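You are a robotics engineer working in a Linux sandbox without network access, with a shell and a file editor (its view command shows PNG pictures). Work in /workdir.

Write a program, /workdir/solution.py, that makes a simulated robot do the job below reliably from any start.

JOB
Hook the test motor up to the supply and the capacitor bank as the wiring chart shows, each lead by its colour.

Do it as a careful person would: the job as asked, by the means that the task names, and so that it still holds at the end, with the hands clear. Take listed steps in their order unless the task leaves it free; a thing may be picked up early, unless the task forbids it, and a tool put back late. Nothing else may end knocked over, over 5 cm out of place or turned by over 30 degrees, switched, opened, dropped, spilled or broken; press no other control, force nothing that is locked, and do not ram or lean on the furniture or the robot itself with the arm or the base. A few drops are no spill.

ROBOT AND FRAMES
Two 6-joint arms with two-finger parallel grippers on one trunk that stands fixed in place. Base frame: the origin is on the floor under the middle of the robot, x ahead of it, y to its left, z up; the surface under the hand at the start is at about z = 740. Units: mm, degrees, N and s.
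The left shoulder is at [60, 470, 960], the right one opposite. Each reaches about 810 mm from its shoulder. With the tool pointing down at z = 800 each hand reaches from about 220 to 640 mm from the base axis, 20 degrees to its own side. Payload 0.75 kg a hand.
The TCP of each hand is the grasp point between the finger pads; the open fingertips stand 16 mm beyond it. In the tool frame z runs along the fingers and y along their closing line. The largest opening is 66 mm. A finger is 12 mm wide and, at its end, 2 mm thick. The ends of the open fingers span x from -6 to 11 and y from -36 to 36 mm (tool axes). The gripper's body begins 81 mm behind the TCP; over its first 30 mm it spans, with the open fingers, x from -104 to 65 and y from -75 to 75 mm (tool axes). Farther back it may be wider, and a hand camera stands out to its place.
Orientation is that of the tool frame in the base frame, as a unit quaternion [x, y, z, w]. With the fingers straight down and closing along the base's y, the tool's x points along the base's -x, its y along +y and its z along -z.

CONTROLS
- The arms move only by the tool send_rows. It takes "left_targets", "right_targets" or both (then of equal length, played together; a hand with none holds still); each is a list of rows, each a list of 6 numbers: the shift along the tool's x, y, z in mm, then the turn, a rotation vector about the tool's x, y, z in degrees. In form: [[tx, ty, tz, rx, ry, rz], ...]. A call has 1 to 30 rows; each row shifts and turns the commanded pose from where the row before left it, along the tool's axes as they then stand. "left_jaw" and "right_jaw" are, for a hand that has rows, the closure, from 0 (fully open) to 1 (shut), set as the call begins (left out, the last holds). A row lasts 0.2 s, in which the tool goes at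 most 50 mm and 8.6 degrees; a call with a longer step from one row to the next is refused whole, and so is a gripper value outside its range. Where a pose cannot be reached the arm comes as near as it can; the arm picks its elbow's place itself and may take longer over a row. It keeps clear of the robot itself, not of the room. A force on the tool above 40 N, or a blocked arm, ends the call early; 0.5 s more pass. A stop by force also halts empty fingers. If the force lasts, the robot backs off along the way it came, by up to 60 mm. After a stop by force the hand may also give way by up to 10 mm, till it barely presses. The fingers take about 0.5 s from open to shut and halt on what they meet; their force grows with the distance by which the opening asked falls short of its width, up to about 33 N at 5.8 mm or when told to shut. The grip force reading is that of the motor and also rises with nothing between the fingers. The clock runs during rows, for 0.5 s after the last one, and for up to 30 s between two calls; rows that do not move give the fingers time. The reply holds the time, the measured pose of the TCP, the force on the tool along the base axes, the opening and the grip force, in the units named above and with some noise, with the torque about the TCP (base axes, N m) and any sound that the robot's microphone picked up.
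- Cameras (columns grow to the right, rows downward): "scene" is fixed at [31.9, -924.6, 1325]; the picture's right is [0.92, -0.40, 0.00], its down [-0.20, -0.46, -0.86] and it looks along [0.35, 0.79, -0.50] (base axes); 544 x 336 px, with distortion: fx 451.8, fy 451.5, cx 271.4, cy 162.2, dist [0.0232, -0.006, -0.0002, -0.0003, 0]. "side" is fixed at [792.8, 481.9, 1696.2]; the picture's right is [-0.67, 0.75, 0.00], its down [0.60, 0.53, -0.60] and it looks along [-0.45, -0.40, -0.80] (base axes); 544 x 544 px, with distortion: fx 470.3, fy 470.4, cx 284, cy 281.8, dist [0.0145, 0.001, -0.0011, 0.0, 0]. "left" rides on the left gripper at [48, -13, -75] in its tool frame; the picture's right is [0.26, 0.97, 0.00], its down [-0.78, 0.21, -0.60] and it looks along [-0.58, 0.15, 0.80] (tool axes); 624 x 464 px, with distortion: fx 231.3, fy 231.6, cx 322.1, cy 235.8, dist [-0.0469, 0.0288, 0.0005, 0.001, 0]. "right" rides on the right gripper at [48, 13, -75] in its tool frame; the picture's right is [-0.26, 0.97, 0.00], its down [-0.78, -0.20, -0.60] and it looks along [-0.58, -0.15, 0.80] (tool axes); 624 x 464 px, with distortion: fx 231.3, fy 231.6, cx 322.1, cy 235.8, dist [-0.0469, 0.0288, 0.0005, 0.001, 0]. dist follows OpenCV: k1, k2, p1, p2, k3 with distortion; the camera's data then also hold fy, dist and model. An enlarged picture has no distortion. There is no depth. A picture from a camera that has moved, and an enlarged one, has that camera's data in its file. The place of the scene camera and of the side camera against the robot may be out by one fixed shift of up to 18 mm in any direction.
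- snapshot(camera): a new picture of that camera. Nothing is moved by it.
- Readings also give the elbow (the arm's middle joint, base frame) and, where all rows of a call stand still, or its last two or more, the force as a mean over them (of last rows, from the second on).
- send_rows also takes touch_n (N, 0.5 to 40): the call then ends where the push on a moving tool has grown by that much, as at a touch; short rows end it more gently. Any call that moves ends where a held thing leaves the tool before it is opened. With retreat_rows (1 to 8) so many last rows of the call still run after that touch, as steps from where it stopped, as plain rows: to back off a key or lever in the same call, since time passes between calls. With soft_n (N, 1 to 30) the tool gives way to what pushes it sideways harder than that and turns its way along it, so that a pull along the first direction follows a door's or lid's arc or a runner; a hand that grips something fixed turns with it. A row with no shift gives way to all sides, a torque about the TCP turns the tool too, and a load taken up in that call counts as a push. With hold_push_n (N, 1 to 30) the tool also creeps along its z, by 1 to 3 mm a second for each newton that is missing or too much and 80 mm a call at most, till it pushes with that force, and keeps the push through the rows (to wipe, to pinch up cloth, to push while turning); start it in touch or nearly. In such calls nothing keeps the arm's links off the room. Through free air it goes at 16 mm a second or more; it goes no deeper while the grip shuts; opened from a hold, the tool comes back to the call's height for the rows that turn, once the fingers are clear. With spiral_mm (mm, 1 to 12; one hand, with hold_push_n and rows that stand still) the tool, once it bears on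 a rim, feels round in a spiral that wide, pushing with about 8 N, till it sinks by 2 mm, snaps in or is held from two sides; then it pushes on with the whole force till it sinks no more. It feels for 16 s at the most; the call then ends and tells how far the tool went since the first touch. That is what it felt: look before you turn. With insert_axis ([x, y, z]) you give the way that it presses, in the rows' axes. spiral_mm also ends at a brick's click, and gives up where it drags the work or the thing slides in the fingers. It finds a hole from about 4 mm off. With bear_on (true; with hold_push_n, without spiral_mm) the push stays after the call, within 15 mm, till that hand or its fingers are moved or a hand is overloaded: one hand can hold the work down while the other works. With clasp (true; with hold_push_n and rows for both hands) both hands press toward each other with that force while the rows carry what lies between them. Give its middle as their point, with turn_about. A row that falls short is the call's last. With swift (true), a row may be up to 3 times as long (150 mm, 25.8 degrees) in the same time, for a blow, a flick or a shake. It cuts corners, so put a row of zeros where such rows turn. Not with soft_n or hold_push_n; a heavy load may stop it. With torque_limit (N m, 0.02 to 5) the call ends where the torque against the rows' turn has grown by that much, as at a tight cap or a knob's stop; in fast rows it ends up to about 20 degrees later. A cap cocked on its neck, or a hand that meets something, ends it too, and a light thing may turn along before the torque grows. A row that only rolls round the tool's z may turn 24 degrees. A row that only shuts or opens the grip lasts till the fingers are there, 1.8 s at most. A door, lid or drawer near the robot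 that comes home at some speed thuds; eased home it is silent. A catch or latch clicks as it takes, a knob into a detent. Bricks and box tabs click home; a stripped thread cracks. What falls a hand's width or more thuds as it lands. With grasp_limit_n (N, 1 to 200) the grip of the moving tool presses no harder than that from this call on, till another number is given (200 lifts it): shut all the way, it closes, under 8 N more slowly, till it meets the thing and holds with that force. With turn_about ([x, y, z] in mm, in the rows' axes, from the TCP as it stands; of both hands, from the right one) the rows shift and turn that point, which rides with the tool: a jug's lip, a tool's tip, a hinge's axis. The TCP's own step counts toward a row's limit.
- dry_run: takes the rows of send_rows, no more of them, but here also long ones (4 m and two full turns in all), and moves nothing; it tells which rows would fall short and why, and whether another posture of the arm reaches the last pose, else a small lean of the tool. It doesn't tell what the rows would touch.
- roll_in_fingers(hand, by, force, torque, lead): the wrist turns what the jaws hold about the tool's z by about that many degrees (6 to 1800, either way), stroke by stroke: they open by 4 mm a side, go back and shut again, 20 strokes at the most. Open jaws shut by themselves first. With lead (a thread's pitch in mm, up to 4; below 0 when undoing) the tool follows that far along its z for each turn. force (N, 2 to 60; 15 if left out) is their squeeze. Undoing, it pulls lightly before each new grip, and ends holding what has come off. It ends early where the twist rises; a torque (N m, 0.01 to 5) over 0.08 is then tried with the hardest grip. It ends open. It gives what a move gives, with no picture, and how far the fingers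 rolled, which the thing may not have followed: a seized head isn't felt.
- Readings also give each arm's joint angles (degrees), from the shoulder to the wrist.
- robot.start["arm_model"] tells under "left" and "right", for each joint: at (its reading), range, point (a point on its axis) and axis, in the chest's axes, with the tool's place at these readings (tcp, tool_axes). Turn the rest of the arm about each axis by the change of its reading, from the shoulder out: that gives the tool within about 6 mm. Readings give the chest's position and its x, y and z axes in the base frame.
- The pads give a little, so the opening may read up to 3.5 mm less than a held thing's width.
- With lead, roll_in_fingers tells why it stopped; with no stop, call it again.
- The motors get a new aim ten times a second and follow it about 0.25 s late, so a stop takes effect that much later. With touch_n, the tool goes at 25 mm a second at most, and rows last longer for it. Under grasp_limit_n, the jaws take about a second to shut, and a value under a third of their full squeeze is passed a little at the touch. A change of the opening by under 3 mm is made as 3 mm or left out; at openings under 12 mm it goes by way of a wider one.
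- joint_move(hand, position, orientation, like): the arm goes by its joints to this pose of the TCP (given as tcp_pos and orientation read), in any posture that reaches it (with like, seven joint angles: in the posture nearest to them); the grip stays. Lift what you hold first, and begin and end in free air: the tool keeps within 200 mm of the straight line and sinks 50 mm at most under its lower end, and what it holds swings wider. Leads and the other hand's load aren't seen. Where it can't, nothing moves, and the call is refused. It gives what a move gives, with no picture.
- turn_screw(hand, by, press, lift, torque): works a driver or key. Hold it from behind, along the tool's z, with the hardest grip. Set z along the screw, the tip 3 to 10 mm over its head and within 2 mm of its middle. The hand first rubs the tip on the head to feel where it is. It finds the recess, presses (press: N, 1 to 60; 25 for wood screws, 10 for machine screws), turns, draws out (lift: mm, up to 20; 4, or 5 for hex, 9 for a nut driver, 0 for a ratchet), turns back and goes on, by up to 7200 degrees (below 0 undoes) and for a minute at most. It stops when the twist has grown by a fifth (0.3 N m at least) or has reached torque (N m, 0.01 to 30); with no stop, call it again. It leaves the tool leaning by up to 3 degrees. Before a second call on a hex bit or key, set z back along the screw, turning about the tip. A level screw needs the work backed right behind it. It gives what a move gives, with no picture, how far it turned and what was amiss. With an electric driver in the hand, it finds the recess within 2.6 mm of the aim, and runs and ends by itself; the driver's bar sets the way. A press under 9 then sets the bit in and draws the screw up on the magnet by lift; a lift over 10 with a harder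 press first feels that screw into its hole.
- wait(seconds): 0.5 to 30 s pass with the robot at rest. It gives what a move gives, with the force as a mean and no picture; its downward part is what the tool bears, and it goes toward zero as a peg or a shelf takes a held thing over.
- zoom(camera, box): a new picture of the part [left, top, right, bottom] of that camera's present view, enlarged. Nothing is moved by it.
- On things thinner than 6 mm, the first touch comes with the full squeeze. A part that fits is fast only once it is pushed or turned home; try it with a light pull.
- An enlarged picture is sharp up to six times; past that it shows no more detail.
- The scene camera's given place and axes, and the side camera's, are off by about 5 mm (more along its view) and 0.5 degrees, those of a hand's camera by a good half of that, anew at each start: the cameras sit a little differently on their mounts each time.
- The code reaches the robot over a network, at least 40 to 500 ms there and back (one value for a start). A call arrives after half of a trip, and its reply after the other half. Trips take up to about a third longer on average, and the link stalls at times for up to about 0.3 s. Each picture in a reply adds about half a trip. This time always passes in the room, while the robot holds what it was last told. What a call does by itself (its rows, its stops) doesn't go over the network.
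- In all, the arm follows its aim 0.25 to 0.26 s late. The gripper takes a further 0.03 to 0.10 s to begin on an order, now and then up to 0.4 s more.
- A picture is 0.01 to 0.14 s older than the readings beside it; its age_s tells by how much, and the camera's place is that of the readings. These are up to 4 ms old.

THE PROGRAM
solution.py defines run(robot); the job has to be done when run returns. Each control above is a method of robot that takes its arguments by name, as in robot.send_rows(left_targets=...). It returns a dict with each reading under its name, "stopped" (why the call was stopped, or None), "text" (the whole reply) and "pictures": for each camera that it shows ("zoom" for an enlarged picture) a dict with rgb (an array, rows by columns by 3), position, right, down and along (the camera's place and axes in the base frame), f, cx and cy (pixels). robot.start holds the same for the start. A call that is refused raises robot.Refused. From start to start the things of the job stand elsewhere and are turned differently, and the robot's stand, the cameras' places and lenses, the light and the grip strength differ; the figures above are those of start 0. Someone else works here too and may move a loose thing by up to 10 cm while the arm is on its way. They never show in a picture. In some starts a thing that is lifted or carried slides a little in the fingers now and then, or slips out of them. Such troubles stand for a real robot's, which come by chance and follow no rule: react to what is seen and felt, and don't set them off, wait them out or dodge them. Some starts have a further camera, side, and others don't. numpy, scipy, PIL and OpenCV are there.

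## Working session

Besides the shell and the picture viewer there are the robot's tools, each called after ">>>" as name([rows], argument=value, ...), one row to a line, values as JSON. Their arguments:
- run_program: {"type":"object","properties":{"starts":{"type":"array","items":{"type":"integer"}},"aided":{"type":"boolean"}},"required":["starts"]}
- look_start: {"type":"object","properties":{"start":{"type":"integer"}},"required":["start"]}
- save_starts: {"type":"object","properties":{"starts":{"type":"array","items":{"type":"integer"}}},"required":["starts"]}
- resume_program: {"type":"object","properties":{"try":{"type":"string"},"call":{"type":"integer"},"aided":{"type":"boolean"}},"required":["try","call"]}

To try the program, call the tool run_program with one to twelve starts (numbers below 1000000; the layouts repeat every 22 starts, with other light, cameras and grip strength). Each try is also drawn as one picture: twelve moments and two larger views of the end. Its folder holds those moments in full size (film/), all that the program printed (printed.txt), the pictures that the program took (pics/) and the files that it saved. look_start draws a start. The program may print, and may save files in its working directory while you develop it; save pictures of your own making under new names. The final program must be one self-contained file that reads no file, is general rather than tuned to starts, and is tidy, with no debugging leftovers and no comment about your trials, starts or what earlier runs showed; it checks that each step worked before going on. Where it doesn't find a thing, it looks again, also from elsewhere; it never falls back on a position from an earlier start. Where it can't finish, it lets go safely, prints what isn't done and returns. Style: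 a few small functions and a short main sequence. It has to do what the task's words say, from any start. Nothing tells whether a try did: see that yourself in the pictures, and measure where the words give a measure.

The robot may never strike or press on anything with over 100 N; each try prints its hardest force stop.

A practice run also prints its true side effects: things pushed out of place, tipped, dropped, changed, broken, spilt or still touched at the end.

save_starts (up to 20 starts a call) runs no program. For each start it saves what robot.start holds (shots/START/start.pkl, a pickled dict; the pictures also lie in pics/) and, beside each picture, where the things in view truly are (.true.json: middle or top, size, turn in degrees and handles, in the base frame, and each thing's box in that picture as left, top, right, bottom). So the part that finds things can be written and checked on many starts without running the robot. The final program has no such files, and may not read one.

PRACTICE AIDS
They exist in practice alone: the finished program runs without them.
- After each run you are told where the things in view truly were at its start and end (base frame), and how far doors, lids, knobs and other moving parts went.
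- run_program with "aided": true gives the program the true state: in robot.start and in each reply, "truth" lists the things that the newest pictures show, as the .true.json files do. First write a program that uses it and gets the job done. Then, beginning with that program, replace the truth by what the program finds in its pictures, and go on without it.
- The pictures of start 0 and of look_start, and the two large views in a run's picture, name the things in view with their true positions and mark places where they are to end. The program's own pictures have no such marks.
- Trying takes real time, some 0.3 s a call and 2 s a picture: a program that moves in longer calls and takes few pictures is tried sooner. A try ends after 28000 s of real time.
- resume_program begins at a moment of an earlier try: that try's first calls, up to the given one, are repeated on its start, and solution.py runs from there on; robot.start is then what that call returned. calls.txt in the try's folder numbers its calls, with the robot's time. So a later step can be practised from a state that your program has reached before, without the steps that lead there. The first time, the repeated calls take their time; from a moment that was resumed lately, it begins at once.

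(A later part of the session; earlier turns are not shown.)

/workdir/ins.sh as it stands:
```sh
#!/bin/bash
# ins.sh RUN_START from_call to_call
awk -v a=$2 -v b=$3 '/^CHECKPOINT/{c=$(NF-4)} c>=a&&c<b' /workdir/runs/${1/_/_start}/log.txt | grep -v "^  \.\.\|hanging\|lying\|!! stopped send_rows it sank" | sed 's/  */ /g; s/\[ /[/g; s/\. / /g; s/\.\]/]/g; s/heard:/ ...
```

>>> run_program(starts=[161,134,137,140,145,150,151,152])

```text
start 161: the program ran to its end; ended at 1572 s after 852 calls; force stops 1, the hardest at 40 N; side effects: none; picture: runs/030_start161/film.png
truly, at the start (base frame, mm): red test lead middle [548.0, 333.0, 743.0]; red test plug middle [654.0, 352.0, 746.0], turned -58.0 degrees; red test plug middle [678.0, 314.0, 746.0], turned -58.0 degrees; blue test lead middle [425.0, 493.0, 743.0]; blue test plug middle [558.0, 482.0, 746.0], turned -104.0 degrees; blue test plug middle [547.0, 439.0, 746.0], turned -104.0 degrees; green test lead middle [358.0, 273.0, 743.0]; green test plug middle [482.0, 323.0, 746.0], turned -78.0 degrees; green test plug middle [492.0, 279.0, 746.0], turned -78.0 degrees; white test lead middle [423.0, -336.0, 745.0]; white test plug middle [520.0, -251.0, 746.0], turned -66.0 degrees; white test plug middle [555.0, -292.0, 747.0], turned -60.0 degrees; black test lead middle [566.0, -371.0, 743.0]; black test plug middle [694.0, -409.0, 746.0], turned -117.0 degrees; black test plug middle [675.0, -450.0, 746.0], turned -116.0 degrees; yellow test lead middle [420.0, -338.0, 745.0]
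truly, at the end (base frame, mm): red test lead middle [514.0, 92.0, 862.0]; red test plug middle [451.0, 165.0, 803.0], turned 89.0 degrees; red test plug middle [451.0, 42.0, 795.0], turned 101.0 degrees; blue test lead middle [512.0, 61.0, 817.0]; blue test plug middle [451.0, 123.0, 803.0], turned 89.0 degrees; blue test plug middle [451.0, 0.0, 795.0], turned -1.0 degrees; green test lead middle [478.0, 65.0, 841.0]; green test plug middle [411.0, 123.0, 803.0], turned 90.0 degrees; green test plug middle [411.0, 0.0, 795.0], turned 0.0 degrees; white test lead middle [492.0, 98.0, 859.0]; white test plug middle [411.0, 42.0, 795.0], turned 102.0 degrees; white test plug middle [411.0, 165.0, 803.0], turned 180.0 degrees; black test lead middle [521.0, -75.0, 825.0]; black test plug middle [451.0, -42.0, 795.0], turned 171.0 degrees; black test plug middle [451.0, -123.0, 803.0], turned 90.0 degrees; yellow test lead middle [435.0, -90.0, 919.0]

start 134: the program ran to its end; ended at 1462 s after 795 calls; force stops 0; side effects: none; picture: runs/030_start134/film.png
truly, at the start (base frame, mm): red test lead middle [476.0, 505.0, 743.0]; red test plug middle [598.0, 475.0, 746.0], turned -113.0 degrees; red test plug middle [581.0, 434.0, 746.0], turned -113.0 degrees; blue test lead middle [274.0, 463.0, 743.0]; blue test plug middle [369.0, 557.0, 746.0], turned -55.0 degrees; blue test plug middle [395.0, 520.0, 746.0], turned -55.0 degrees; green test lead middle [476.0, 280.0, 743.0]; green test plug middle [594.0, 259.0, 746.0], turned -88.0 degrees; green test plug middle [595.0, 214.0, 746.0], turned -88.0 degrees; white test lead middle [271.0, -308.0, 744.0]; white test plug middle [366.0, -226.0, 746.0], turned -69.0 degrees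; white test plug middle [407.0, -266.0, 746.0], turned -63.0 degrees; black test lead middle [312.0, -368.0, 743.0]; black test plug middle [440.0, -409.0, 746.0], turned -116.0 degrees; black test plug middle [418.0, -449.0, 746.0], turned -116.0 degrees; yellow test lead middle [449.0, -298.0, 743.0]
truly, at the end (base frame, mm): red test lead middle [459.0, 146.0, 802.0]; red test plug middle [401.0, 215.0, 803.0], turned 89.0 degrees; red test plug middle [401.0, 92.0, 795.0], turned 21.0 degrees; blue test lead middle [463.0, 113.0, 817.0]; blue test plug middle [401.0, 173.0, 803.0], turned 89.0 degrees; blue test plug middle [401.0, 50.0, 795.0], turned 19.0 degrees; green test lead middle [429.0, 108.0, 846.0]; green test plug middle [361.0, 173.0, 803.0], turned 87.0 degrees; green test plug middle [361.0, 50.0, 795.0], turned 31.0 degrees; white test lead middle [435.0, 168.0, 839.0]; white test plug middle [361.0, 215.0, 803.0], turned -179.0 degrees; white test plug middle [361.0, 92.0, 795.0], turned 111.0 degrees; black test lead middle [471.0, -24.0, 826.0]; black test plug middle [401.0, 8.0, 795.0], turned -169.0 degrees; black test plug middle [401.0, -73.0, 803.0], turned 88.0 degrees; yellow test lead middle [434.0, -22.0, 841.0]

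start 137: the program ran to its end; ended at 2413 s after 1218 calls; force stops 1, the hardest at 40 N; side effects: none; picture: runs/030_start137/film.png
truly, at the start (base frame, mm): red test lead middle [510.0, 320.0, 743.0]; red test plug middle [638.0, 281.0, 746.0], turned -117.0 degrees; red test plug middle [618.0, 241.0, 746.0], turned -117.0 degrees; blue test lead middle [395.0, 437.0, 743.0]; blue test plug middle [529.0, 433.0, 746.0], turned -101.0 degrees; blue test plug middle [520.0, 389.0, 746.0], turned -101.0 degrees; green test lead middle [406.0, 213.0, 743.0]; green test plug middle [522.0, 273.0, 746.0], turned -65.0 degrees; green test plug middle [541.0, 233.0, 746.0], turned -65.0 degrees; white test lead middle [495.0, -182.0, 769.0]; white test plug middle [611.0, -225.0, 746.0], turned -116.0 degrees; white test plug middle [591.0, -265.0, 746.0], turned -116.0 degrees; black test lead middle [440.0, -512.0, 743.0]; black test plug middle [574.0, -500.0, 746.0], turned -95.0 degrees; black test plug middle [570.0, -545.0, 746.0], turned -95.0 degrees; yellow test lead middle [428.0, -394.0, 743.0]
truly, at the end (base frame, mm): red test lead middle [522.0, 45.0, 838.0]; red test plug middle [451.0, 115.0, 803.0], turned 79.0 degrees; red test plug middle [451.0, -8.0, 795.0], turned -9.0 degrees; blue test lead middle [526.0, -3.0, 861.0]; blue test plug middle [451.0, -50.0, 795.0], turned -9.0 degrees; blue test plug middle [451.0, 73.0, 803.0], turned 88.0 degrees; green test lead middle [480.0, 8.0, 865.0]; green test plug middle [411.0, 73.0, 803.0], turned 90.0 degrees; green test plug middle [411.0, -50.0, 795.0], turned -21.0 degrees; white test lead middle [478.0, 38.0, 858.0]; white test plug middle [411.0, 115.0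, 803.0], turned 68.0 degrees; white test plug middle [411.0, -8.0, 795.0], turned -101.0 degrees; black test lead middle [510.0, -139.0, 812.0]; black test plug middle [451.0, -173.0, 803.0], turned -180.0 degrees; black test plug middle [451.0, -92.0, 795.0], turned -20.0 degrees; yellow test lead middle [479.0, -133.0, 815.0]

start 140: the program ran to its end; ended at 1915 s after 888 calls; force stops 1, the hardest at 40 N; side effects: none; picture: runs/030_start140/film.png
truly, at the start (base frame, mm): red test lead middle [518.0, 403.0, 744.0]; red test plug middle [619.0, 490.0, 746.0], turned -60.0 degrees; red test plug middle [641.0, 451.0, 746.0], turned -60.0 degrees; blue test lead middle [467.0, 516.0, 743.0]; blue test plug middle [579.0, 590.0, 746.0], turned -66.0 degrees; blue test plug middle [597.0, 549.0, 746.0], turned -66.0 degrees; green test lead middle [389.0, 358.0, 743.0]; green test plug middle [504.0, 417.0, 746.0], turned -63.0 degrees; green test plug middle [525.0, 377.0, 746.0], turned -63.0 degrees; white test lead middle [507.0, -144.0, 743.0]; white test plug middle [633.0, -92.0, 746.0], turned -95.0 degrees; white test plug middle [629.0, -137.0, 746.0], turned -95.0 degrees; black test lead middle [386.0, -312.0, 743.0]; black test plug middle [510.0, -363.0, 746.0], turned -122.0 degrees; black test plug middle [486.0, -401.0, 746.0], turned -122.0 degrees; yellow test lead middle [565.0, -163.0, 748.0]
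truly, at the end (base frame, mm): red test lead middle [507.0, 197.0, 803.0]; red test plug middle [451.0, 265.0, 803.0], turned 89.0 degrees; red test plug middle [451.0, 142.0, 795.0], turned 50.0 degrees; blue test lead middle [511.0, 163.0, 814.0]; blue test plug middle [451.0, 223.0, 803.0], turned 89.0 degrees; blue test plug middle [451.0, 100.0, 795.0], turned 40.0 degrees; green test lead middle [480.0, 158.0, 834.0]; green test plug middle [411.0, 223.0, 803.0], turned 90.0 degrees; green test plug middle [411.0, 100.0, 795.0], turned 31.0 degrees; white test lead middle [477.0, 204.0, 831.0]; white test plug middle [411.0, 265.0, 803.0], turned 120.0 degrees; white test plug middle [411.0, 142.0, 795.0], turned 52.0 degrees; black test lead middle [514.0, 57.0, 874.0]; black test plug middle [451.0, -23.0, 803.0], turned 90.0 degrees; black test plug middle [451.0, 58.0, 795.0], turned -161.0 degrees; yellow test lead middle [487.0, 18.0, 868.0]

start 145: the program ran to its end; ended at 2248 s after 1097 calls; force stops 1, the hardest at 40 N; side effects: none; picture: runs/030_start145/film.png
truly, at the start (base frame, mm): red test lead middle [575.0, 347.0, 743.0]; red test plug middle [690.0, 416.0, 746.0], turned -69.0 degrees; red test plug middle [706.0, 374.0, 746.0], turned -69.0 degrees; blue test lead middle [394.0, 469.0, 743.0]; blue test plug middle [482.0, 569.0, 746.0], turned -51.0 degrees; blue test plug middle [510.0, 535.0, 746.0], turned -51.0 degrees; green test lead middle [563.0, 284.0, 744.0]; green test plug middle [666.0, 296.0, 746.0], turned -57.0 degrees; green test plug middle [690.0, 258.0, 746.0], turned -57.0 degrees; white test lead middle [397.0, -249.0, 744.0]; white test plug middle [531.0, -248.0, 747.0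], turned -101.0 degrees; white test plug middle [525.0, -293.0, 747.0], turned -98.0 degrees; black test lead middle [589.0, -391.0, 743.0]; black test plug middle [717.0, -348.0, 746.0], turned -85.0 degrees; black test plug middle [721.0, -393.0, 746.0], turned -85.0 degrees; yellow test lead middle [471.0, -258.0, 743.0]
truly, at the end (base frame, mm): red test lead middle [561.0, 142.0, 805.0]; red test plug middle [501.0, 215.0, 803.0], turned 89.0 degrees; red test plug middle [501.0, 92.0, 795.0], turned -39.0 degrees; blue test lead middle [560.0, 100.0, 901.0]; blue test plug middle [501.0, 50.0, 795.0], turned 30.0 degrees; blue test plug middle [501.0, 173.0, 803.0], turned 99.0 degrees; green test lead middle [535.0, 88.0, 864.0]; green test plug middle [461.0, 50.0, 795.0], turned 110.0 degrees; green test plug middle [461.0, 173.0, 803.0], turned 89.0 degrees; white test lead middle [499.0, 190.0, 835.0]; white test plug middle [461.0, 215.0, 803.0], turned -179.0 degrees; white test plug middle [461.0, 92.0, 795.0], turned 130.0 degrees; black test lead middle [568.0, -23.0, 821.0]; black test plug middle [501.0, 8.0, 795.0], turned -168.0 degrees; black test plug middle [501.0, -73.0, 803.0], turned 90.0 degrees; yellow test lead middle [534.0, -21.0, 840.0]

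start 150: the program ran to its end; ended at 2467 s after 1061 calls; force stops 1, the hardest at 43 N; side effects: none; picture: runs/030_start150/film.png
truly, at the start (base frame, mm): red test lead middle [307.0, 366.0, 745.0]; red test plug middle [438.0, 348.0, 747.0], turned -109.0 degrees; red test plug middle [428.0, 304.0, 746.0], turned -106.0 degrees; blue test lead middle [350.0, 400.0, 744.0]; blue test plug middle [452.0, 487.0, 746.0], turned -60.0 degrees; blue test plug middle [475.0, 448.0, 746.0], turned -59.0 degrees; green test lead middle [459.0, 213.0, 743.0]; green test plug middle [574.0, 262.0, 746.0], turned -61.0 degrees; green test plug middle [596.0, 222.0, 746.0], turned -61.0 degrees; white test lead middle [443.0, -286.0, 744.0]; white test plug middle [524.0, -190.0, 746.0], turned -91.0 degrees; white test plug middle [523.0, -235.0, 746.0], turned -91.0 degrees; black test lead middle [395.0, -567.0, 743.0]; black test plug middle [523.0, -526.0, 746.0], turned -82.0 degrees; black test plug middle [529.0, -570.0, 746.0], turned -82.0 degrees; yellow test lead middle [380.0, -363.0, 743.0]
truly, at the end (base frame, mm): red test lead middle [474.0, 43.0, 828.0]; red test plug middle [401.0, -8.0, 795.0], turned 80.0 degrees; red test plug middle [401.0, 115.0, 803.0], turned -20.0 degrees; blue test lead middle [466.0, 10.0, 828.0]; blue test plug middle [401.0, 73.0, 803.0], turned 89.0 degrees; blue test plug middle [401.0, -50.0, 795.0], turned -20.0 degrees; green test lead middle [437.0, -7.0, 863.0]; green test plug middle [361.0, -50.0, 795.0], turned -19.0 degrees; green test plug middle [361.0, 73.0, 803.0], turned 119.0 degrees; white test lead middle [432.0, 54.0, 838.0]; white test plug middle [361.0, 115.0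, 803.0], turned 71.0 degrees; white test plug middle [361.0, -8.0, 795.0], turned 70.0 degrees; black test lead middle [471.0, -125.0, 822.0]; black test plug middle [401.0, -92.0, 795.0], turned 176.0 degrees; black test plug middle [401.0, -173.0, 803.0], turned 90.0 degrees; yellow test lead middle [420.0, -116.0, 902.0]

start 151: the program ran to its end; ended at 1868 s after 917 calls; force stops 0; side effects: none; picture: runs/030_start151/film.png
truly, at the start (base frame, mm): red test lead middle [367.0, 272.0, 743.0]; red test plug middle [499.0, 292.0, 746.0], turned -91.0 degrees; red test plug middle [498.0, 247.0, 746.0], turned -91.0 degrees; blue test lead middle [433.0, 360.0, 743.0]; blue test plug middle [564.0, 390.0, 746.0], turned -87.0 degrees; blue test plug middle [566.0, 345.0, 746.0], turned -87.0 degrees; green test lead middle [478.0, 232.0, 746.0]; green test plug middle [591.0, 189.0, 746.0], turned -101.0 degrees; green test plug middle [582.0, 145.0, 746.0], turned -101.0 degrees; white test lead middle [431.0, -322.0, 743.0]; white test plug middle [544.0, -253.0, 746.0], turned -90.0 degrees; white test plug middle [543.0, -298.0, 746.0], turned -90.0 degrees; black test lead middle [499.0, -409.0, 743.0]; black test plug middle [632.0, -398.0, 746.0], turned -95.0 degrees; black test plug middle [628.0, -443.0, 746.0], turned -95.0 degrees; yellow test lead middle [542.0, -289.0, 749.0]
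truly, at the end (base frame, mm): red test lead middle [520.0, 47.0, 841.0]; red test plug middle [451.0, 115.0, 803.0], turned 80.0 degrees; red test plug middle [451.0, -8.0, 795.0], turned -10.0 degrees; blue test lead middle [532.0, 9.0, 855.0]; blue test plug middle [451.0, -50.0, 797.0], turned 66.0 degrees; blue test plug middle [451.0, 73.0, 803.0], turned 89.0 degrees; green test lead middle [473.0, 13.0, 853.0]; green test plug middle [411.0, 73.0, 803.0], turned 88.0 degrees; green test plug middle [411.0, -50.0, 795.0], turned 18.0 degrees; white test lead middle [470.0, 61.0, 861.0]; white test plug middle [411.0, 115.0, 803.0], turned 80.0 degrees; white test plug middle [411.0, -8.0, 795.0], turned -20.0 degrees; black test lead middle [513.0, -133.0, 810.0]; black test plug middle [451.0, -92.0, 795.0], turned 140.0 degrees; black test plug middle [451.0, -173.0, 803.0], turned 90.0 degrees; yellow test lead middle [477.0, -140.0, 821.0]

start 152: the program ran to its end; ended at 1579 s after 859 calls; force stops 0; side effects: none; picture: runs/030_start152/film.png
truly, at the start (base frame, mm): red test lead middle [555.0, 345.0, 743.0]; red test plug middle [688.0, 335.0, 746.0], turned -104.0 degrees; red test plug middle [677.0, 291.0, 746.0], turned -104.0 degrees; blue test lead middle [457.0, 471.0, 743.0]; blue test plug middle [584.0, 515.0, 746.0], turned -81.0 degrees; blue test plug middle [591.0, 470.0, 746.0], turned -81.0 degrees; green test lead middle [505.0, 267.0, 743.0]; green test plug middle [631.0, 219.0, 746.0], turned -120.0 degrees; green test plug middle [608.0, 181.0, 746.0], turned -120.0 degrees; white test lead middle [476.0, -266.0, 743.0]; white test plug middle [593.0, -200.0, 746.0], turned -70.0 degrees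; white test plug middle [608.0, -242.0, 746.0], turned -70.0 degrees; black test lead middle [467.0, -427.0, 743.0]; black test plug middle [596.0, -464.0, 746.0], turned -116.0 degrees; black test plug middle [576.0, -504.0, 746.0], turned -117.0 degrees; yellow test lead middle [392.0, -337.0, 744.0]
truly, at the end (base frame, mm): red test lead middle [512.0, 97.0, 813.0]; red test plug middle [451.0, 165.0, 803.0], turned 80.0 degrees; red test plug middle [451.0, 42.0, 795.0], turned 11.0 degrees; blue test lead middle [524.0, 37.0, 866.0]; blue test plug middle [451.0, 0.0, 795.0], turned 1.0 degrees; blue test plug middle [451.0, 123.0, 803.0], turned 101.0 degrees; green test lead middle [453.0, 79.0, 867.0]; green test plug middle [411.0, 123.0, 803.0], turned 91.0 degrees; green test plug middle [411.0, 0.0, 795.0], turned -1.0 degrees; white test lead middle [354.0, 115.0, 813.0]; white test plug middle [411.0, 42.0, 795.0], turned -88.0 degrees; white test plug middle [411.0, 165.0, 803.0], turned 180.0 degrees; black test lead middle [515.0, -46.0, 875.0]; black test plug middle [451.0, -123.0, 803.0], turned 119.0 degrees; black test plug middle [451.0, -42.0, 795.0], turned 170.0 degrees; yellow test lead middle [487.0, -89.0, 859.0]
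```

```bash
cd /workdir; for s in 161 134 137 140 145 150 151 152; do echo "== $s"; python3 brief.py 030_$s | sed -e 's/try //g' | cut -c1-220; cat runs/030_start$s/printed.txt; done
```

```text
== 161
43/v19 red: p2 plan -3 l 35/0/-12 | 71/v30 red: aw16/4 aw17/4 ROUND hang450 | 113/v40 red: U1 OK | 138/v44 red: 230 V OK | 167/v48 black: p2 plan 0 r 35/0/0 | 
196/v59 black: aw2/2 hang460 | 227/v65 black: Z1 OK | 249/v69 black: COM OK | 278/v73 blue: p2 plan -3 l 35/0/-12 | 302/v81 blue: aw7/5 hang451 | 
337/v87 blue: U2 OK | 361/v91 blue: N OK | 387/v95 white: p0 p0 p0 p0 p0 p0 p0 p0 p1 plan -16 r 35/0/12 | 469/v141 white: aw2/2 hang457 | 
505/v147 white: TH OK | 531/v151 white: TEMP OK | 561/v155 yellow: p2 plan 0 r 35/0/0 !!force@touch_down SB stopped in row 4 (right hand): | 
591/v166 yellow: p0 p1 plan -3 r 35/0/12 | 617/v175 yellow: aw4/3 hang452 | 647/v180 yellow: aw11/7 aw8/7 hang448 | 688/v190 yellow: Z2 OK | 
712/v194 yellow: 20 uF OK | 742/v198 green: p1 plan -4 l 28/0/0 | 761/v204 green: aw6/4 hang455 | 791/v210 green: PE OK | 
811/v214 green: EARTH OK insp insp insp | 
== 134
43/v19 red: p2 plan 0 l 35/0/0 | 69/v29 red: aw7/5 hang453 | 103/v35 red: U1 OK | 127/v39 red: 230 V OK | 155/v43 blue: p0 p0 p2 plan -4 l 35/0/12 | 
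181/v53 blue: aw6/5 hang455 | 210/v59 blue: U2 OK | 231/v63 blue: N OK | 256/v67 black: p2 plan 0 r 35/0/0 | 282/v78 black: aw2/2 hang460 | 
311/v84 black: Z1 OK | 336/v88 black: COM OK | 363/v92 white: p0 p0 p0 p0 p0 p0 p0 p2 plan -3 r 35/0/12 | 433/v132 white: aw3/3 hang453 | 
467/v138 white: TH OK | 490/v142 white: TEMP OK | 516/v146 green: p2 plan -13 l 28/0/0 | 538/v154 green: aw10/5 aw3/6 hang454 | 580/v164 green: PE OK | 
605/v168 green: EARTH OK | 629/v172 yellow: p0 p0 p0 p0 p2 plan -5 r 35/0/-12 | 686/v204 yellow: aw4/4 hang454 | 717/v210 yellow: pull Z2 OK | 
758/v218 yellow: 20 uF OK insp insp | 
== 137
39/v17 black: p1 plan -7 r 35/0/-12 | 65/v29 black: aw5/4 hang456 | 94/v35 black: Z1 OK | 119/v39 black: pull pull SB the plug does not sit well | 
193/v50 black: rim0.00 pull | 213/v51 black: SB the hanging plug is not in | 232/v53 black: SB the hanging plug is not in | 244/v55 black: SB the hanging plug is not in | 
256/v57 black: p2 plan -3 l 35/8/0 | 293/v71 black: SB the hanging plug is not in | 316/v75 black: SB the hanging plug is not in | 
330/v78 black: SB the hanging plug is not in | 342/v80 black: SB the hanging plug is not in | 356/v83 black: p2 plan -3 l 35/8/0 | 
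394/v97 black: aw13/6 aw12/7 ROUND hang448 | 438/v107 black: pull Z1 OK | 
476/v115 black: rim0.87 drape rim0.86 sweep rim0.81 drape rim0.77 sweep rim0.73 COM OK | 551/v127 blue: p2 plan -3 l 35/0/-12 | 576/v136 blue: aw3/3 hang451 | 
612/v142 blue: U2 OK | 634/v146 blue: N OK | 660/v150 red: p2 plan -2 l 35/0/0 | 686/v161 red: aw3/3 hang454 | 722/v167 red: U1 OK | 
742/v171 red: 230 V OK | 772/v175 yellow: p2 plan -7 r 35/0/12 | 801/v188 yellow: aw2/3 hang452 | 836/v194 yellow: Z2 OK | 857/v198 yellow: 20 uF OK | 
888/v202 green: p2 plan -6 l 28/-8/0 !!force@touch_down SB stopped in row 4 (left hand): | 917/v212 green: p2 plan -8 l 35/-8/0 | 945/v223 green: aw3/3 hang455 | 
975/v229 green: PE OK | 996/v233 green: EARTH OK | 1021/v237 white: p0 p0 p0 p0 p0 p0 p0 p2 plan -21 r 15/0/12 | 1093/v279 white: aw4/3 hang463 | 
1123/v284 white: aw4/3 hang459 | 1153/v290 white: TH OK | 1176/v294 white: TEMP OK insp insp insp | 
== 140
39/v17 red: p2 plan 0 l 35/0/0 | 68/v28 red: aw7/4 hang457 | 97/v34 red: U1 OK | 122/v38 red: 230 V OK | 152/v42 blue: p2 plan -3 l 35/0/12 | 
174/v50 blue: aw4/4 hang458 | 205/v56 blue: U2 OK | 226/v60 blue: pull N OK | 270/v68 black: p1 plan 0 r 35/0/0 | 300/v81 black: aw3/3 hang456 | 
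330/v87 black: Z1 OK | 350/v91 black: COM OK | 376/v95 white: p0 p0 p0 p0 p0 p0 p0 p0 p2 plan -52 r 15/0/26 SB the fingers did not close on | 
458/v138 white: p2 p2 p1 p0 p0 plan -36 r 15/0/12 | 505/v159 white: FLIP aw10/7 !!force@move SB stopped in row 25 (right hand): !!blocked@move FLIP | 
536/v163 white: !!blocked@move SB stopped in row 14 (right hand): | 542/v163 white: FLIP p0 p0 p0 p0 p1 plan -17 l 28/0/-12 | 579/v180 white: aw7/7 hang452 | 
610/v186 white: TH OK | 634/v190 white: TEMP OK | 660/v194 green: p1 plan -8 l 35/-8/0 | 680/v200 green: aw3/5 hang458 | 710/v206 green: PE OK | 
733/v210 green: EARTH OK | 758/v214 yellow: p0 p0 p1 plan -4 r 35/0/12 | 794/v233 yellow: aw4/3 hang459 | 825/v239 yellow: Z2 OK | 
848/v243 yellow: 20 uF OK insp insp insp | 
== 145
37/v16 red: p2 plan 0 l 35/0/0 | 64/v27 red: aw3/3 hang454 | 93/v33 red: pull pull pull SB the plug does not sit well | 156/v46 red: aw7/7 hang451 | 
188/v52 red: pull FLIP rim0.12 sweep pull SB the plug does not sit well | 262/v67 red: aw7/7 hang445 | 
292/v73 red: pull !!blocked@bear pull pull SB the plug does not sit well | 357/v86 red: aw7/7 hang447 | 387/v92 red: U1 OK | 414/v96 red: 230 V OK | 
442/v100 blue: p2 plan 0 l 35/0/0 !!force@close_on | 466/v108 blue: aw3/3 hang455 | 495/v114 blue: U2 OK | 519/v118 blue: N OK | 
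548/v122 black: p2 plan -6 r 35/-8/0 | 576/v135 black: aw2/3 hang457 | 607/v141 black: Z1 OK | 627/v145 black: COM OK | 
658/v149 white: p0 p0 p0 p0 p0 p0 p0 p4 plan -2 r 35/0/0 SB the plug is not where it | 717/v184 white: p2 plan 0 r 35/0/0 | 743/v196 white: aw3/3 hang456 | 
772/v202 white: pull TH OK | 811/v210 white: TEMP OK | 840/v214 green: p2 plan -23 l 28/0/-12 | 866/v224 green: aw18/3 aw18/3 ROUND hang447 | 
910/v234 green: PE OK | 935/v238 green: EARTH OK | 960/v242 yellow: p2 plan 0 r 35/0/0 | 988/v254 yellow: aw3/3 hang451 | 1017/v260 yellow: pull Z2 OK | 
1054/v268 yellow: 20 uF OK insp insp insp | 
== 150
43/v19 black: p1 plan -3 r 35/0/12 SB the plug is not where it | 67/v30 black: p2 plan -3 r 35/8/0 | 95/v43 black: aw2/3 hang459 | 131/v49 black: Z1 OK | 
154/v53 black: COM OK | 182/v57 blue: p0 p0 p2 plan 0 l 35/0/0 | 211/v69 blue: aw7/4 hang455 | 242/v75 blue: U2 OK | 265/v79 blue: N OK | 
293/v83 red: p2 plan 0 l 35/0/0 | 319/v94 red: aw2/2 hang456 | 355/v100 red: !!force@bear U1 OK | 381/v104 red: pull SB the plug does not show between | 
422/v112 red: rim0.00 pull | 439/v113 red: aw19/6 aw18/5 ROUND hang445 | 485/v123 red: U1 OK | 504/v127 red: 230 V OK | 536/v131 yellow: p2 plan -7 r 35/0/0 | 
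566/v144 yellow: aw2/2 hang455 | 595/v150 yellow: pull Z2 OK | 636/v158 yellow: 20 uF OK | 663/v162 green: p2 plan -11 l 28/0/0 | 
688/v170 green: aw6/3 hang456 | 719/v176 green: SB the plug does not sit well | 728/v177 green: aw5/7 hang458 | 760/v183 green: PE OK | 
786/v187 green: pull EARTH OK | 832/v195 white: p0 p0 p0 p0 p0 p0 p0 p2 plan -18 r 15/0/0 | 911/v240 white: aw27/7 aw26/7 ROUND hang444 | 
954/v249 white: aw13/7 aw13/7 ROUND hang448 | 999/v259 white: TH OK | 1023/v263 white: TEMP OK insp insp insp | 
== 151
39/v17 black: p2 plan -3 r 35/0/-12 | 64/v27 black: aw2/2 hang459 | 94/v33 black: Z1 OK | 118/v37 black: COM OK | 144/v41 blue: p2 plan -3 l 35/8/0 | 
168/v49 blue: aw1/1 hang455 | 198/v55 blue: U2 OK | 220/v59 blue: N OK | 247/v63 red: p1 plan -1 l 35/0/0 | 269/v71 red: aw3/3 hang457 | 
298/v77 red: pull U1 OK | 336/v85 red: 230 V OK | 360/v89 yellow: p0 p0 p2 plan -8 r 28/0/12 | 399/v109 yellow: aw6/3 hang449 | 428/v115 yellow: Z2 OK | 
453/v119 yellow: 20 uF OK | 480/v123 green: p0 p2 plan -9 l 28/-8/0 | 504/v132 green: aw6/4 hang455 | 533/v138 green: PE OK | 554/v142 green: EARTH OK | 
579/v146 white: p0 p0 p0 p0 p0 p0 p0 p2 plan -20 r 0/0/0 | 658/v193 white: aw11/3 aw9/5 SB the fingers did not close on | 
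696/v201 white: aw11/4 aw9/5 SB the fingers did not close on | 728/v209 white: aw13/3 aw11/5 ROUND hang437 | 764/v218 white: SB the hanging plug is not in | 
787/v222 white: p2 plan -3 l 35/0/12 | 825/v236 white: aw7/3 hang439 | 854/v242 white: TH OK | 876/v246 white: TEMP OK insp insp insp | 
== 152
43/v19 red: p2 plan -3 l 35/-8/0 | 69/v29 red: aw5/4 hang453 | 103/v35 red: U1 OK | 123/v39 red: 230 V OK | 152/v43 black: p1 plan 0 r 35/0/0 | 
177/v53 black: aw5/4 hang457 | 207/v59 black: Z1 OK | 231/v63 black: COM OK | 263/v67 blue: p1 plan -3 l 35/0/12 | 285/v73 blue: aw2/2 hang455 | 
316/v79 blue: !!ws  the held thing left the to@move SB stopped in row 20 (right hand): | 327/v79 blue: p1 plan 0 l 35/0/0 | 348/v85 blue: aw3/3 hang453 | 
379/v91 blue: U2 OK | 401/v95 blue: N OK | 428/v99 white: p0 p0 p0 p0 p0 p0 p0 p1 plan -22 r 15/0/-12 | 514/v147 white: aw2/2 hang458 | 
543/v152 white: aw4/5 hang457 | 575/v158 white: TH OK | 600/v162 white: TEMP OK | 626/v166 yellow: p2 plan 0 r 35/0/0 | 656/v179 yellow: aw1/1 hang454 | 
687/v185 yellow: Z2 OK | 709/v189 yellow: 20 uF OK | 734/v193 green: p0 p2 plan -3 l 35/-8/0 | 760/v202 green: aw7/3 hang450 | 794/v208 green: PE OK | 
818/v212 green: EARTH OK insp insp insp | 
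```

```bash
cd /workdir; ./ins.sh 030_145 93 414 | grep -v "upstream\|stopped send_rows it sank\| aim " | cut -c1-150 | head -120
```

```text
CHECKPOINT red call 93 clock 209.5 view 33
 carry U1 [47.6 31.8 82.1 52.9 42.2 -75.1] [52.4 60.9 51.1 -5.8 22.7 9 ] 50 -9.1
 held 33 [2 -0.1 0.5 0.3 -0.3 -0.7] 0.7 12.0
 held 35 [1.4 -0.1 0.6 0.1 0.4 -0.5] 0.72 12.0
 over [2.9 0 -2.5] 226.5
 felt [-3.3 -1.6 8.5] [1.5 1.9 6.2] 237.3 
 unload [-3.6 -0.9 3.1] [-6.9 -8.7 -0.1] 
 pull 6 [-5.1 -1 0 ] [-1.7 -1.5 0 ] 12.0 
 pull 12 [-8.1 0.1 -34.2] [8.5 12 0.1] 12.0 
 held 37 [1.5 -0.1 -0.3 -0 6.4 0.5] 0.75 12.0
 held 39 [1.3 -0.1 -0.2 -0.3 6.6 0 ] 0.7 12.0
 over [-0.5 -0.2 -2.9] 259.2
 felt [-4.3 -2.3 7.3] [-0.5 -0.7 7 ] 269.4 
 unload [-3.7 -1.4 6.7] [1.1 1.4 -0.1] 
 pull 6 [-4.7 -0.9 4.7] [-3.9 -5.2 -0.9] 12.0 
 pull 12 [-17.7 -0.3 -37.4] [0.7 1.1 0 ] 12.0 
 held 41 [1.2 -0 -1.4 0 14.9 -0.5] 0.73 12.0
 held 43 [1.3 -0.1 -1.3 0.2 14.5 0.1] 0.75 12.0
 over [6.9 1.3 -2.6] 292.9
 felt [5.5 -1 5.6] [0.8 0.7 7.7] 311.9 
 unload [8.7 0.8 6.3] [-0.3 0.8 -0.3] 
 pull 6 [6 -2.6 -1.9] [5.6 6.6 0.1] 12.0 
 pull 12 [18.5 -2.9 6.4] [7.8 9.1 3.9] 12.0 
 pull 17 [2.3 -3.8 -36.3] [-0.1 0.9 -0.1] 12.0 
 held 45 [0.2 -0.1 -4 0.1 42.7 0 ] 0.68 12.0
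 setback the plug does not sit well between the fingers
CHECKPOINT red call 156 clock 335.6 view 46
 awkward 0 6.7 6.69
 catch 0 [7 -2.9 27.9] [4.8 -5.6 -84.7] [0.9 0 0.5 -0.3 0.2 -0.3] [54.3 17.5 105.2 32.7 8.1 -40.7]
 gap 12.0
 hang 450.51 [-1.1 -26 0.7]
 held 50 [1.6 0.1 -0.3 -0.2 -5.2 0.6] 0.71 12.0
 held 51 [0.7 0.2 2.1 -0.3 1.3 0.4] 0.68 12.0
CHECKPOINT red call 188 clock 409.6 view 52
 carry U1 [54.2 17.2 104.9 33.6 8 -41.2] [52.3 63.3 43.8 -3.5 32.5 5.3] 50 -11.41
 held 52 [1.4 0 0.2 1.1 -15.7 0.9] 0.64 12.0
 held 54 [2 0.1 -0.2 -0.2 -6.3 0.1] 0.67 12.0
 over [2.7 0 -2.6] 430.7
 felt [4.4 -1 8.5] [1.5 1.6 5.9] 436.9 
 unload [1.2 -0.7 -1.1] [-5.9 -7.2 -0.1] 
 pull 6 [-1.6 -1.2 -33.7] [7.3 9.9 -3.8] 12.0 
 held 56 [1.7 0 -0.2 -0.2 -6.9 -0.1] 0.67 12.0
 held 58 [2 0.1 0 1.2 -16.6 0.5] 0.66 12.0
 over [-6.2 0.3 -102.2] 460.4
 felt [-6.2 -0.6 -47.9] [1.6 1.7 1.5] 473.1 
 unload [-3.1 -0.7 -43.3] [3.3 4.1 -0.9] 
 flipped [51.9 63.4 35.2 -1.7 44.9 5.6] [51.9 69 10.4 -1.2 65.2 4.4]
 held 60 [1.5 0 -0.2 -0.3 -6.8 -0.1] 0.67 12.0
 sweep [0.6 16.2 2.9] [4.7 6 -2.4]
 sweep [-11.6 8 -4.1] [-8.3 -11.1 1 ]
 sweep [-12.5 0.7 -0.7] [-8.8 -11.2 1.6]
 sweep [-10.5 -5.9 3.6] [10.2 14.2 -1.7]
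 sweep [0.6 -17.1 3.4] [10.2 13.7 -3.4]
 sweep [10.8 -11 -0.2] [10.1 12.6 -3.5]
 sweep [13.5 0.2 -1.4] [9.4 12.5 -3.6]
 sweep [8.5 9.6 -11.2] [-7 -9.9 1.3]
 sweep [0.3 13.6 0.1] [-7.9 -11 1.3]
 sweep [1.6 9.8 -3.2] [0.3 1.4 -4.1]
 held 62 [0.3 -0 -0.8 -0.1 6.3 -0.3] 0.76 12.0
 held 64 [0.5 -0.1 -0.9 -0.1 7 0.3] 0.72 12.0
 over [6.2 -0.1 -3.8] 514.9
 felt [8.2 -0 2.6] [-0.3 0.9 8.3] 533.9 
 unload [10 0.1 2.8] [2.6 4.9 -3.8] 
 pull 6 [27.3 0.9 3.3] [4.3 8.2 3.6] 12.0 
 pull 12 [20.2 18 -14.3] [1.2 1.5 -4 ] 12.0 
 held 66 [-0.5 -0.1 -3.2 0.2 29.1 1.1] 0.71 12.0
 setback the plug does not sit well between the fingers
CHECKPOINT red call 262 clock 556.1 view 67
 awkward 0 6.69 6.67
 catch 0 [12.1 -9 27.1] [-0.9 -6.6 11.3] [0.2 0.1 0.7 0.3 0.4 0.3] [59.4 30.7 92.2 37.6 -1.2 -44.9]
 gap 12.0
 hang 444.87 [9.1 -8.2 5.7]
 held 71 [-0.4 0.2 0.1 0.8 -8.1 -0.9] 0.69 12.0
 held 72 [0.4 0.2 2.8 0.4 9.9 -0.1] 0.75 12.0
CHECKPOINT red call 292 clock 626.9 view 73
 carry U1 [59.5 30.8 92.1 37.4 -1.3 -44.7] [52.4 64.6 39.6 -3.9 38.4 7.4] 50 -12.75
 held 73 [-0.5 0.1 0.2 0.5 -8.3 -0.5] 0.7 12.0
 held 75 [-1.1 0 0.8 1.6 -15.8 -0.5] 0.69 12.0
 over [-8 -1.7 -53.3] 648.5
 felt [-5.1 -0.9 8.4] [0.9 1 5.3] 659.4 
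 unload [-4.9 -0.9 8.7] [4 5.4 2.7] 
 pull 6 [-5.6 -0.6 8.5] [0.8 1 -4.7] 12.0 
 pull 12 [-7.7 -0.8 8.3] [13.3 17.9 -4.5] 12.0 
 !! stopped send_rows the arm was blocked; the commanded pose is now the measured bear
 pull 17 [-7.8 -0.9 7.5] [-7.1 -8.3 2.3] 12.0 
 pull 21 [-21.6 3.1 -35.1] [4.9 6.4 -0.2] 12.0 
 held 77 [-0.8 0 0.6 -0 -1.5 -0.1] 0.71 12.0
 held 79 [-0.8 0 0.5 0.1 -2.3 -0.5] 0.72 12.0
 over [-0.3 -0 -1.4] 693.1
 felt [-4.4 -0.9 7.9] [1.5 1.9 6.5] 703.3 
 unload [-5.3 0.2 -5.1] [-6 -7.8 0.5] 
 held 81 [-0.9 -0 -0.3 0 5.8 0.1] 0.75 12.0
 held 83 [-0.9 0 -0.3 0 5.8 -0.9] 0.74 12.0
 over [6.3 -0.3 -3.1] 721.2
 felt [5.4 0 1.8] [-0 0.8 8.4] 740.2 
 unload [8.8 1.2 2.7] [1.4 -0.1 0.5] 
 pull 6 [22.5 5.6 2.9] [5.2 7.8 3.6] 12.0 
 pull 12 [31.8 7.3 3.5] [4.5 8 0 ] 12.0 
 pull 17 [13.9 20.4 -50.4] [1.6 2.5 -0 ] 12.0 
 held 85 [-1.7 -0.1 -2.2 0.2 26.8 0.5] 0.72 12.0
 setback the plug does not sit well between the fingers
CHECKPOINT red call 357 clock 762.7 view 86
 awkward 0 6.7 6.65
 catch 0 [17 2.7 -19.1] [4.9 -4.6 -3.2] [-0.1 -0.8 0.4 -0.2 0.1 -0.3] [43.3 23.1 94.8 52 46.6 -104.9]
 gap 12.0
 hang 447.18 [-13.9 -22 5.9]
 held 90 [0.3 0 -1.5 0.2 -2.4 0.1] 0.7 12.0
 held 91 [0.5 0.2 3.1 0.6 13.1 -0.2] 0.77 12.0
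CHECKPOINT red call 387 clock 832.4 view 92
 carry U1 [43.3 23.2 94.8 52.6 46.5 -105.5] [52.3 61.6 49 -4.1 26.4 6.6] 50 -9.68
 held 92 [0.7 0.1 -1.4 0.2 -0.5 -0.7] 0.69 12.0
 held 94 [0.2 0 -1.4 0.1 0.4 -0.3] 0.71 12.0
 over [1.3 0 -6.5] 851.4
 felt [-0.7 -1.1 7.4] [0.8 1.6 7.1] 867.5 
 press 14 [-0 -1 7.1] [-1.4 -2.3 4.4] 
 press 20 [0.9 -1.1 9.5] [1.1 1.1 21.8] 
 press 25 [1.4 -1.1 11.8] [3.8 4.9 22.9] 
 press 29 [1.2 -1.2 14 ] [4 6.1 27.3]  snap
 unload [0.6 -0.7 14.9] [0.9 0.1 0.1]  snap
 seated U1 True
```

```bash
cd /workdir; f(){ ./ins.sh $1 $2 $3 | grep -v "upstream\|stopped send_rows it sank\| aim \|sweep\|pull" | cut -c1-130; }; f 030_137 119 214; f 030_137 438 550;  f 030_150 355 440; f 030_150 719 730
```

```text
CHECKPOINT black call 119 clock 251.4 view 39
 carry COM [24.4 8.9 116.1 -45.9 35.3 65.7] [56.4 37.9 118.5 -111.1 57.6 153 ] 0 -2.41
 held 39 [-5.8 0.8 -4.2 -0.1 14.7 -0.8] 0.78 11.9
 held 41 [-5.6 0.7 -4.2 0.3 14.7 0.3] 0.73 11.9
 over [2 -1.3 -2.6] 275.5
 felt [-1.8 0.2 8.4] [-4 -3.5 7.5] 284.7 
 press 14 [-1.6 -0.4 8.4] [3.8 2 8.1] 
 press 20 [-1.1 -0.6 10.4] [3.9 3.5 15.8] 
 press 25 [-1.4 -0.7 11 ] [0.7 -1.5 26.3] 
 press 29 [-1.4 -0.7 11 ] [0.6 2.1 29.3] 
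 press 32 [-1.4 -0.8 11 ] [-0.3 -1.6 31.7] 
 press 33 [-1.3 -0.7 11.7] [-1.2 0.2 35.1] 
 press 33 [-1.8 -0.6 11.1] [2.6 1.8 30.1] 
 press 34 [-1.8 -0.8 11.1] [1.5 -0.5 33.1] 
 press 34 [-2 -0.7 11.3] [-4.3 -0.3 37 ] 
 press 35.5 [-1.8 -0.8 11.4] [1 1 34.7] 
 unload [-1 0 10.4] [1.3 -1.5 -1.1] 
 held 43 [-4.4 1 -4.5 -0 19.8 -0.2] 0.74 11.9
 held 45 [-6.2 0.8 -4.5 0.4 16.9 0.1] 0.72 11.9
 over [-0.9 -0.5 -3.8] 325.8
 felt [-2.6 0.3 8 ] [-3.7 -3.8 8.2] 334.8 
 press 14 [-2.6 -0.1 7.9] [3 4 7.1] 
 press 20 [-2.2 -0.4 10.4] [3.5 1.5 17.6] 
 press 25 [-2.3 -0.5 10.5] [0.8 -1 24.4] 
 press 29 [-2.4 -0.5 10.7] [-0.7 1 30.8] 
 press 32 [-2.4 -0.5 10.7] [0.6 -0.5 32.3] 
 press 33 [-2.2 -0.5 12.1] [-2.7 -0 33.2] 
 press 33 [-2.5 -0.6 11.4] [7 2.8 30.4] 
 press 34 [-2.8 -0.9 11.5] [-0.8 -1.3 34 ] 
 press 34 [-3 -0.8 11.6] [-3.7 -0.2 35.7] 
 press 35.5 [-2.7 -0.9 11.8] [0.5 1.7 34.3] 
 unload [-2 0 10.7] [-0.3 0.1 -1 ] 
 held 47 [-6 0.8 -5.9 0.5 18 0.5] 0.73 11.9
 held 49 [-7.5 0.6 -6.1 0.8 15.1 -0.2] 0.71 11.9
 setback the plug does not sit well between the fingers
CHECKPOINT black call 193 clock 374.5 view 50
 gap 11.9
CHECKPOINT black call 213 clock 417.6 view 51
CHECKPOINT black call 438 clock 883.9 view 107
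 carry Z1 [47.9 0.9 115 -53.2 43.4 81.5] [67.3 60 59 -77.7 41.4 101.7] -20 -6.23
 held 107 [-0.4 0.6 -1.5 0.4 3.5 0.9] 0.74 11.9
 held 109 [-0 0.7 -1.5 0.3 3.2 -0.6] 0.73 11.9
 over [1.3 1.9 -3.9] 902.1
 felt [-0.3 -1 1.7] [-0.2 1 7.5] 921.0 
 unload [9.9 -19.1 1 ] [2.1 -5.9 -3 ] 
 held 111 [-0.7 0.6 -2.8 0.7 -7.5 -0.2] 0.65 11.9
 held 113 [-0.5 0.7 -2.8 0.5 -8 -0.3] 0.67 11.9
 over [-0.8 0.6 -3.8] 938.9
 felt [-0.7 -0.2 7.1] [-3.3 3.2 6.9] 944.5 
 press 14 [-0.5 0.3 7.1] [3.2 -2.6 7.3] 
 press 20 [0.7 0.5 13.5] [1.8 -0.9 18.5]  snap
 unload [0.7 -0 13.9] [2.9 -5.1 -1.3]  snap
 seated Z1 True
CHECKPOINT black call 476 clock 967.6 view 115
 carry COM [2.4 9.9 118 58.1 35.8 -85 ] [51 30.9 115.3 -96.7 38.9 132.1] 0 0.0
 held 115 [-0.2 0.7 0.3 -0.3 5.6 -0.4] 0.77 11.9
 carry COM [51.2 24.9 115.7 -89.8 38.5 123.2] [52.1 31.9 114.9 -96.6 42 133.9] 0 0.0
 held 117 [0.1 0.8 0.2 -0.2 5.1 -0.3] 0.78 11.9
 held 119 [0.2 0.8 0.2 -0.1 4.9 -0.2] 0.77 11.9
 carry COM [52.2 25.8 115.4 -89.9 41.6 125.1] [51.8 31.6 114.8 -96.1 41.1 133.1] 0 0.0
 held 121 [0.1 0.8 0.2 0 4.7 0.1] 0.76 11.9
 held 123 [0.1 0.7 -0.8 0.1 16.9 -0.3] 0.8 11.9
 held 125 [0.3 0.7 -0.8 0.2 17.4 -0.1] 0.76 11.9
 over [2.1 -1 -3.4] 1070.6
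 felt [-1.3 0.3 6.9] [-1.9 -2 6.6] 1077.0 
 press 14 [-1.2 -0.1 7.1] [4 2.5 7 ] 
 press 20 [-0.9 -0.6 12.6] [6 3 13.3]  snap
 unload [-0.7 -0.1 12.8] [1.3 2 -1.5]  snap
 seated COM True
CHECKPOINT red call 355 clock 839.1 view 100
 carry U1 [52.7 27.7 91 58.9 47.9 -94.5] [69.4 52.4 71.3 -59.5 61.9 111.8] -10 -4.18
 held 100 [0.3 0.1 -4.2 0.7 -0.4 -0.4] 0.76 12.1
 held 102 [0.1 0 -4.2 0.3 -0.7 -0.2] 0.74 12.1
 over [0.9 -2.4 -2.7] 856.7
 felt [-0.7 0.2 7.9] [-1.1 -2.4 7.5] 864.8 
 press 14 [-0.7 0.2 8.5] [1.9 4.9 7.1] 
 press 20 [-0.8 0.1 12.6] [1.9 0.5 16.7] 
 press 25 [-0.9 0.1 12.7] [1.5 3.8 25.9] 
 press 29 [-1 0.2 12.7] [1.1 2.7 28.4] 
 press 32 [-1 0.3 12.7] [-1.9 -7.8 31.3] 
 !! stopped send_rows the force on the tool passed its limit at 43 N (the reading bear
 press 33 [-0.4 0.1 12.4] [-0.7 -2.6 -1.9] 
 press 33 [-1.5 0.1 12.5] [-0.4 0.1 37.2]  snap
 unload [-0.8 0.2 12.6] [1.5 0 -1.1]  snap
 seated U1 True
CHECKPOINT red call 381 clock 901.4 view 104
 carry 230 V [42.1 9.6 116.3 -52.3 42.5 84.6] [65.2 34.2 110.7 -87.7 51.4 138.7] 0 0.0
 held 104 [-6.4 0.4 -1.3 -0.2 2.2 0.3] 0.72 11.7
 held 106 [-6.2 0.5 -1.3 -0.2 2.7 -0.3] 0.73 11.7
 over [1.5 1.2 -3.6] 931.7
 felt [0 0.3 9.6] [-0.1 0.2 5.7] 935.5 
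 press 14 [0 0.4 9.5] [0.6 1.6 9.8] 
 press 20 [0.9 1 10.3] [1.7 -3.1 17.3] 
 press 25 [1.1 0.6 10.7] [-0.9 -1 26.1] 
 press 29 [1.1 0.5 10.7] [0.4 0.6 29.2] 
 press 32 [1.2 1 10.6] [0.8 -1.8 30.1] 
 press 33 [4.4 1.2 19.7] [2.8 -1.6 26.5] 
 unload [3.3 0.4 18.2] [0.9 -2.5 -0.6] 
 held 108 [-5.8 -0.3 -8.7 -0.3 21.9 -1.6] 0.51 11.7
 held 110 [-3.4 -1 -8.6 -0.3 13.4 -0.1] 0.51 11.7
 setback the plug does not show between the fingers
CHECKPOINT red call 422 clock 974.3 view 112
 gap 12.1
CHECKPOINT red call 439 clock 1014.8 view 113
 awkward 0 19.34 5.75
 awkward 0 17.96 5.1
 catch 90 [-17.1 -2.2 -28.1] [2.9 7.1 171.9] [-1.8 -0 -0.9 0.3 0.1 -0.4] [79.5 47.7 51.8 -49.6 110.3 98.9]
 gap 12.1
 hang 444.65 [6.8 50.1 9.6]
 held 121 [2.4 0.6 2.1 0.2 2.1 0.3] 0.71 12.1
 held 122 [0.2 -0 -1.1 0.3 0.6 0.2] 0.76 11.7
CHECKPOINT green call 719 clock 1673.2 view 176
 carry PE [63 23.1 96.1 48.9 23.4 -64.3] [72.1 47.2 80.2 -54.5 67.8 120.3] -20 -1.25
 held 176 [-11.9 0.3 -0.6 0.2 6 -0.3] 0.61 11.7
 setback the plug does not sit well between the fingers
CHECKPOINT green call 728 clock 1690.0 view 177
 awkward 0 4.68 6.69
 catch 0 [7.1 -1.5 23.5] [1.2 -4.5 2.9] [0.8 0.2 -0.2 -0.4 0.1 -0.1] [69.3 10.7 115.1 -67.4 6 62.7]
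 gap 12.1
 hang 457.59 [-16.5 -15.6 -1.3]
 held 181 [0 0.1 -1.4 -0 -2 0.2] 0.68 12.1
 held 182 [1.8 0.5 0.8 0.3 6.5 0.3] 0.78 11.7
```

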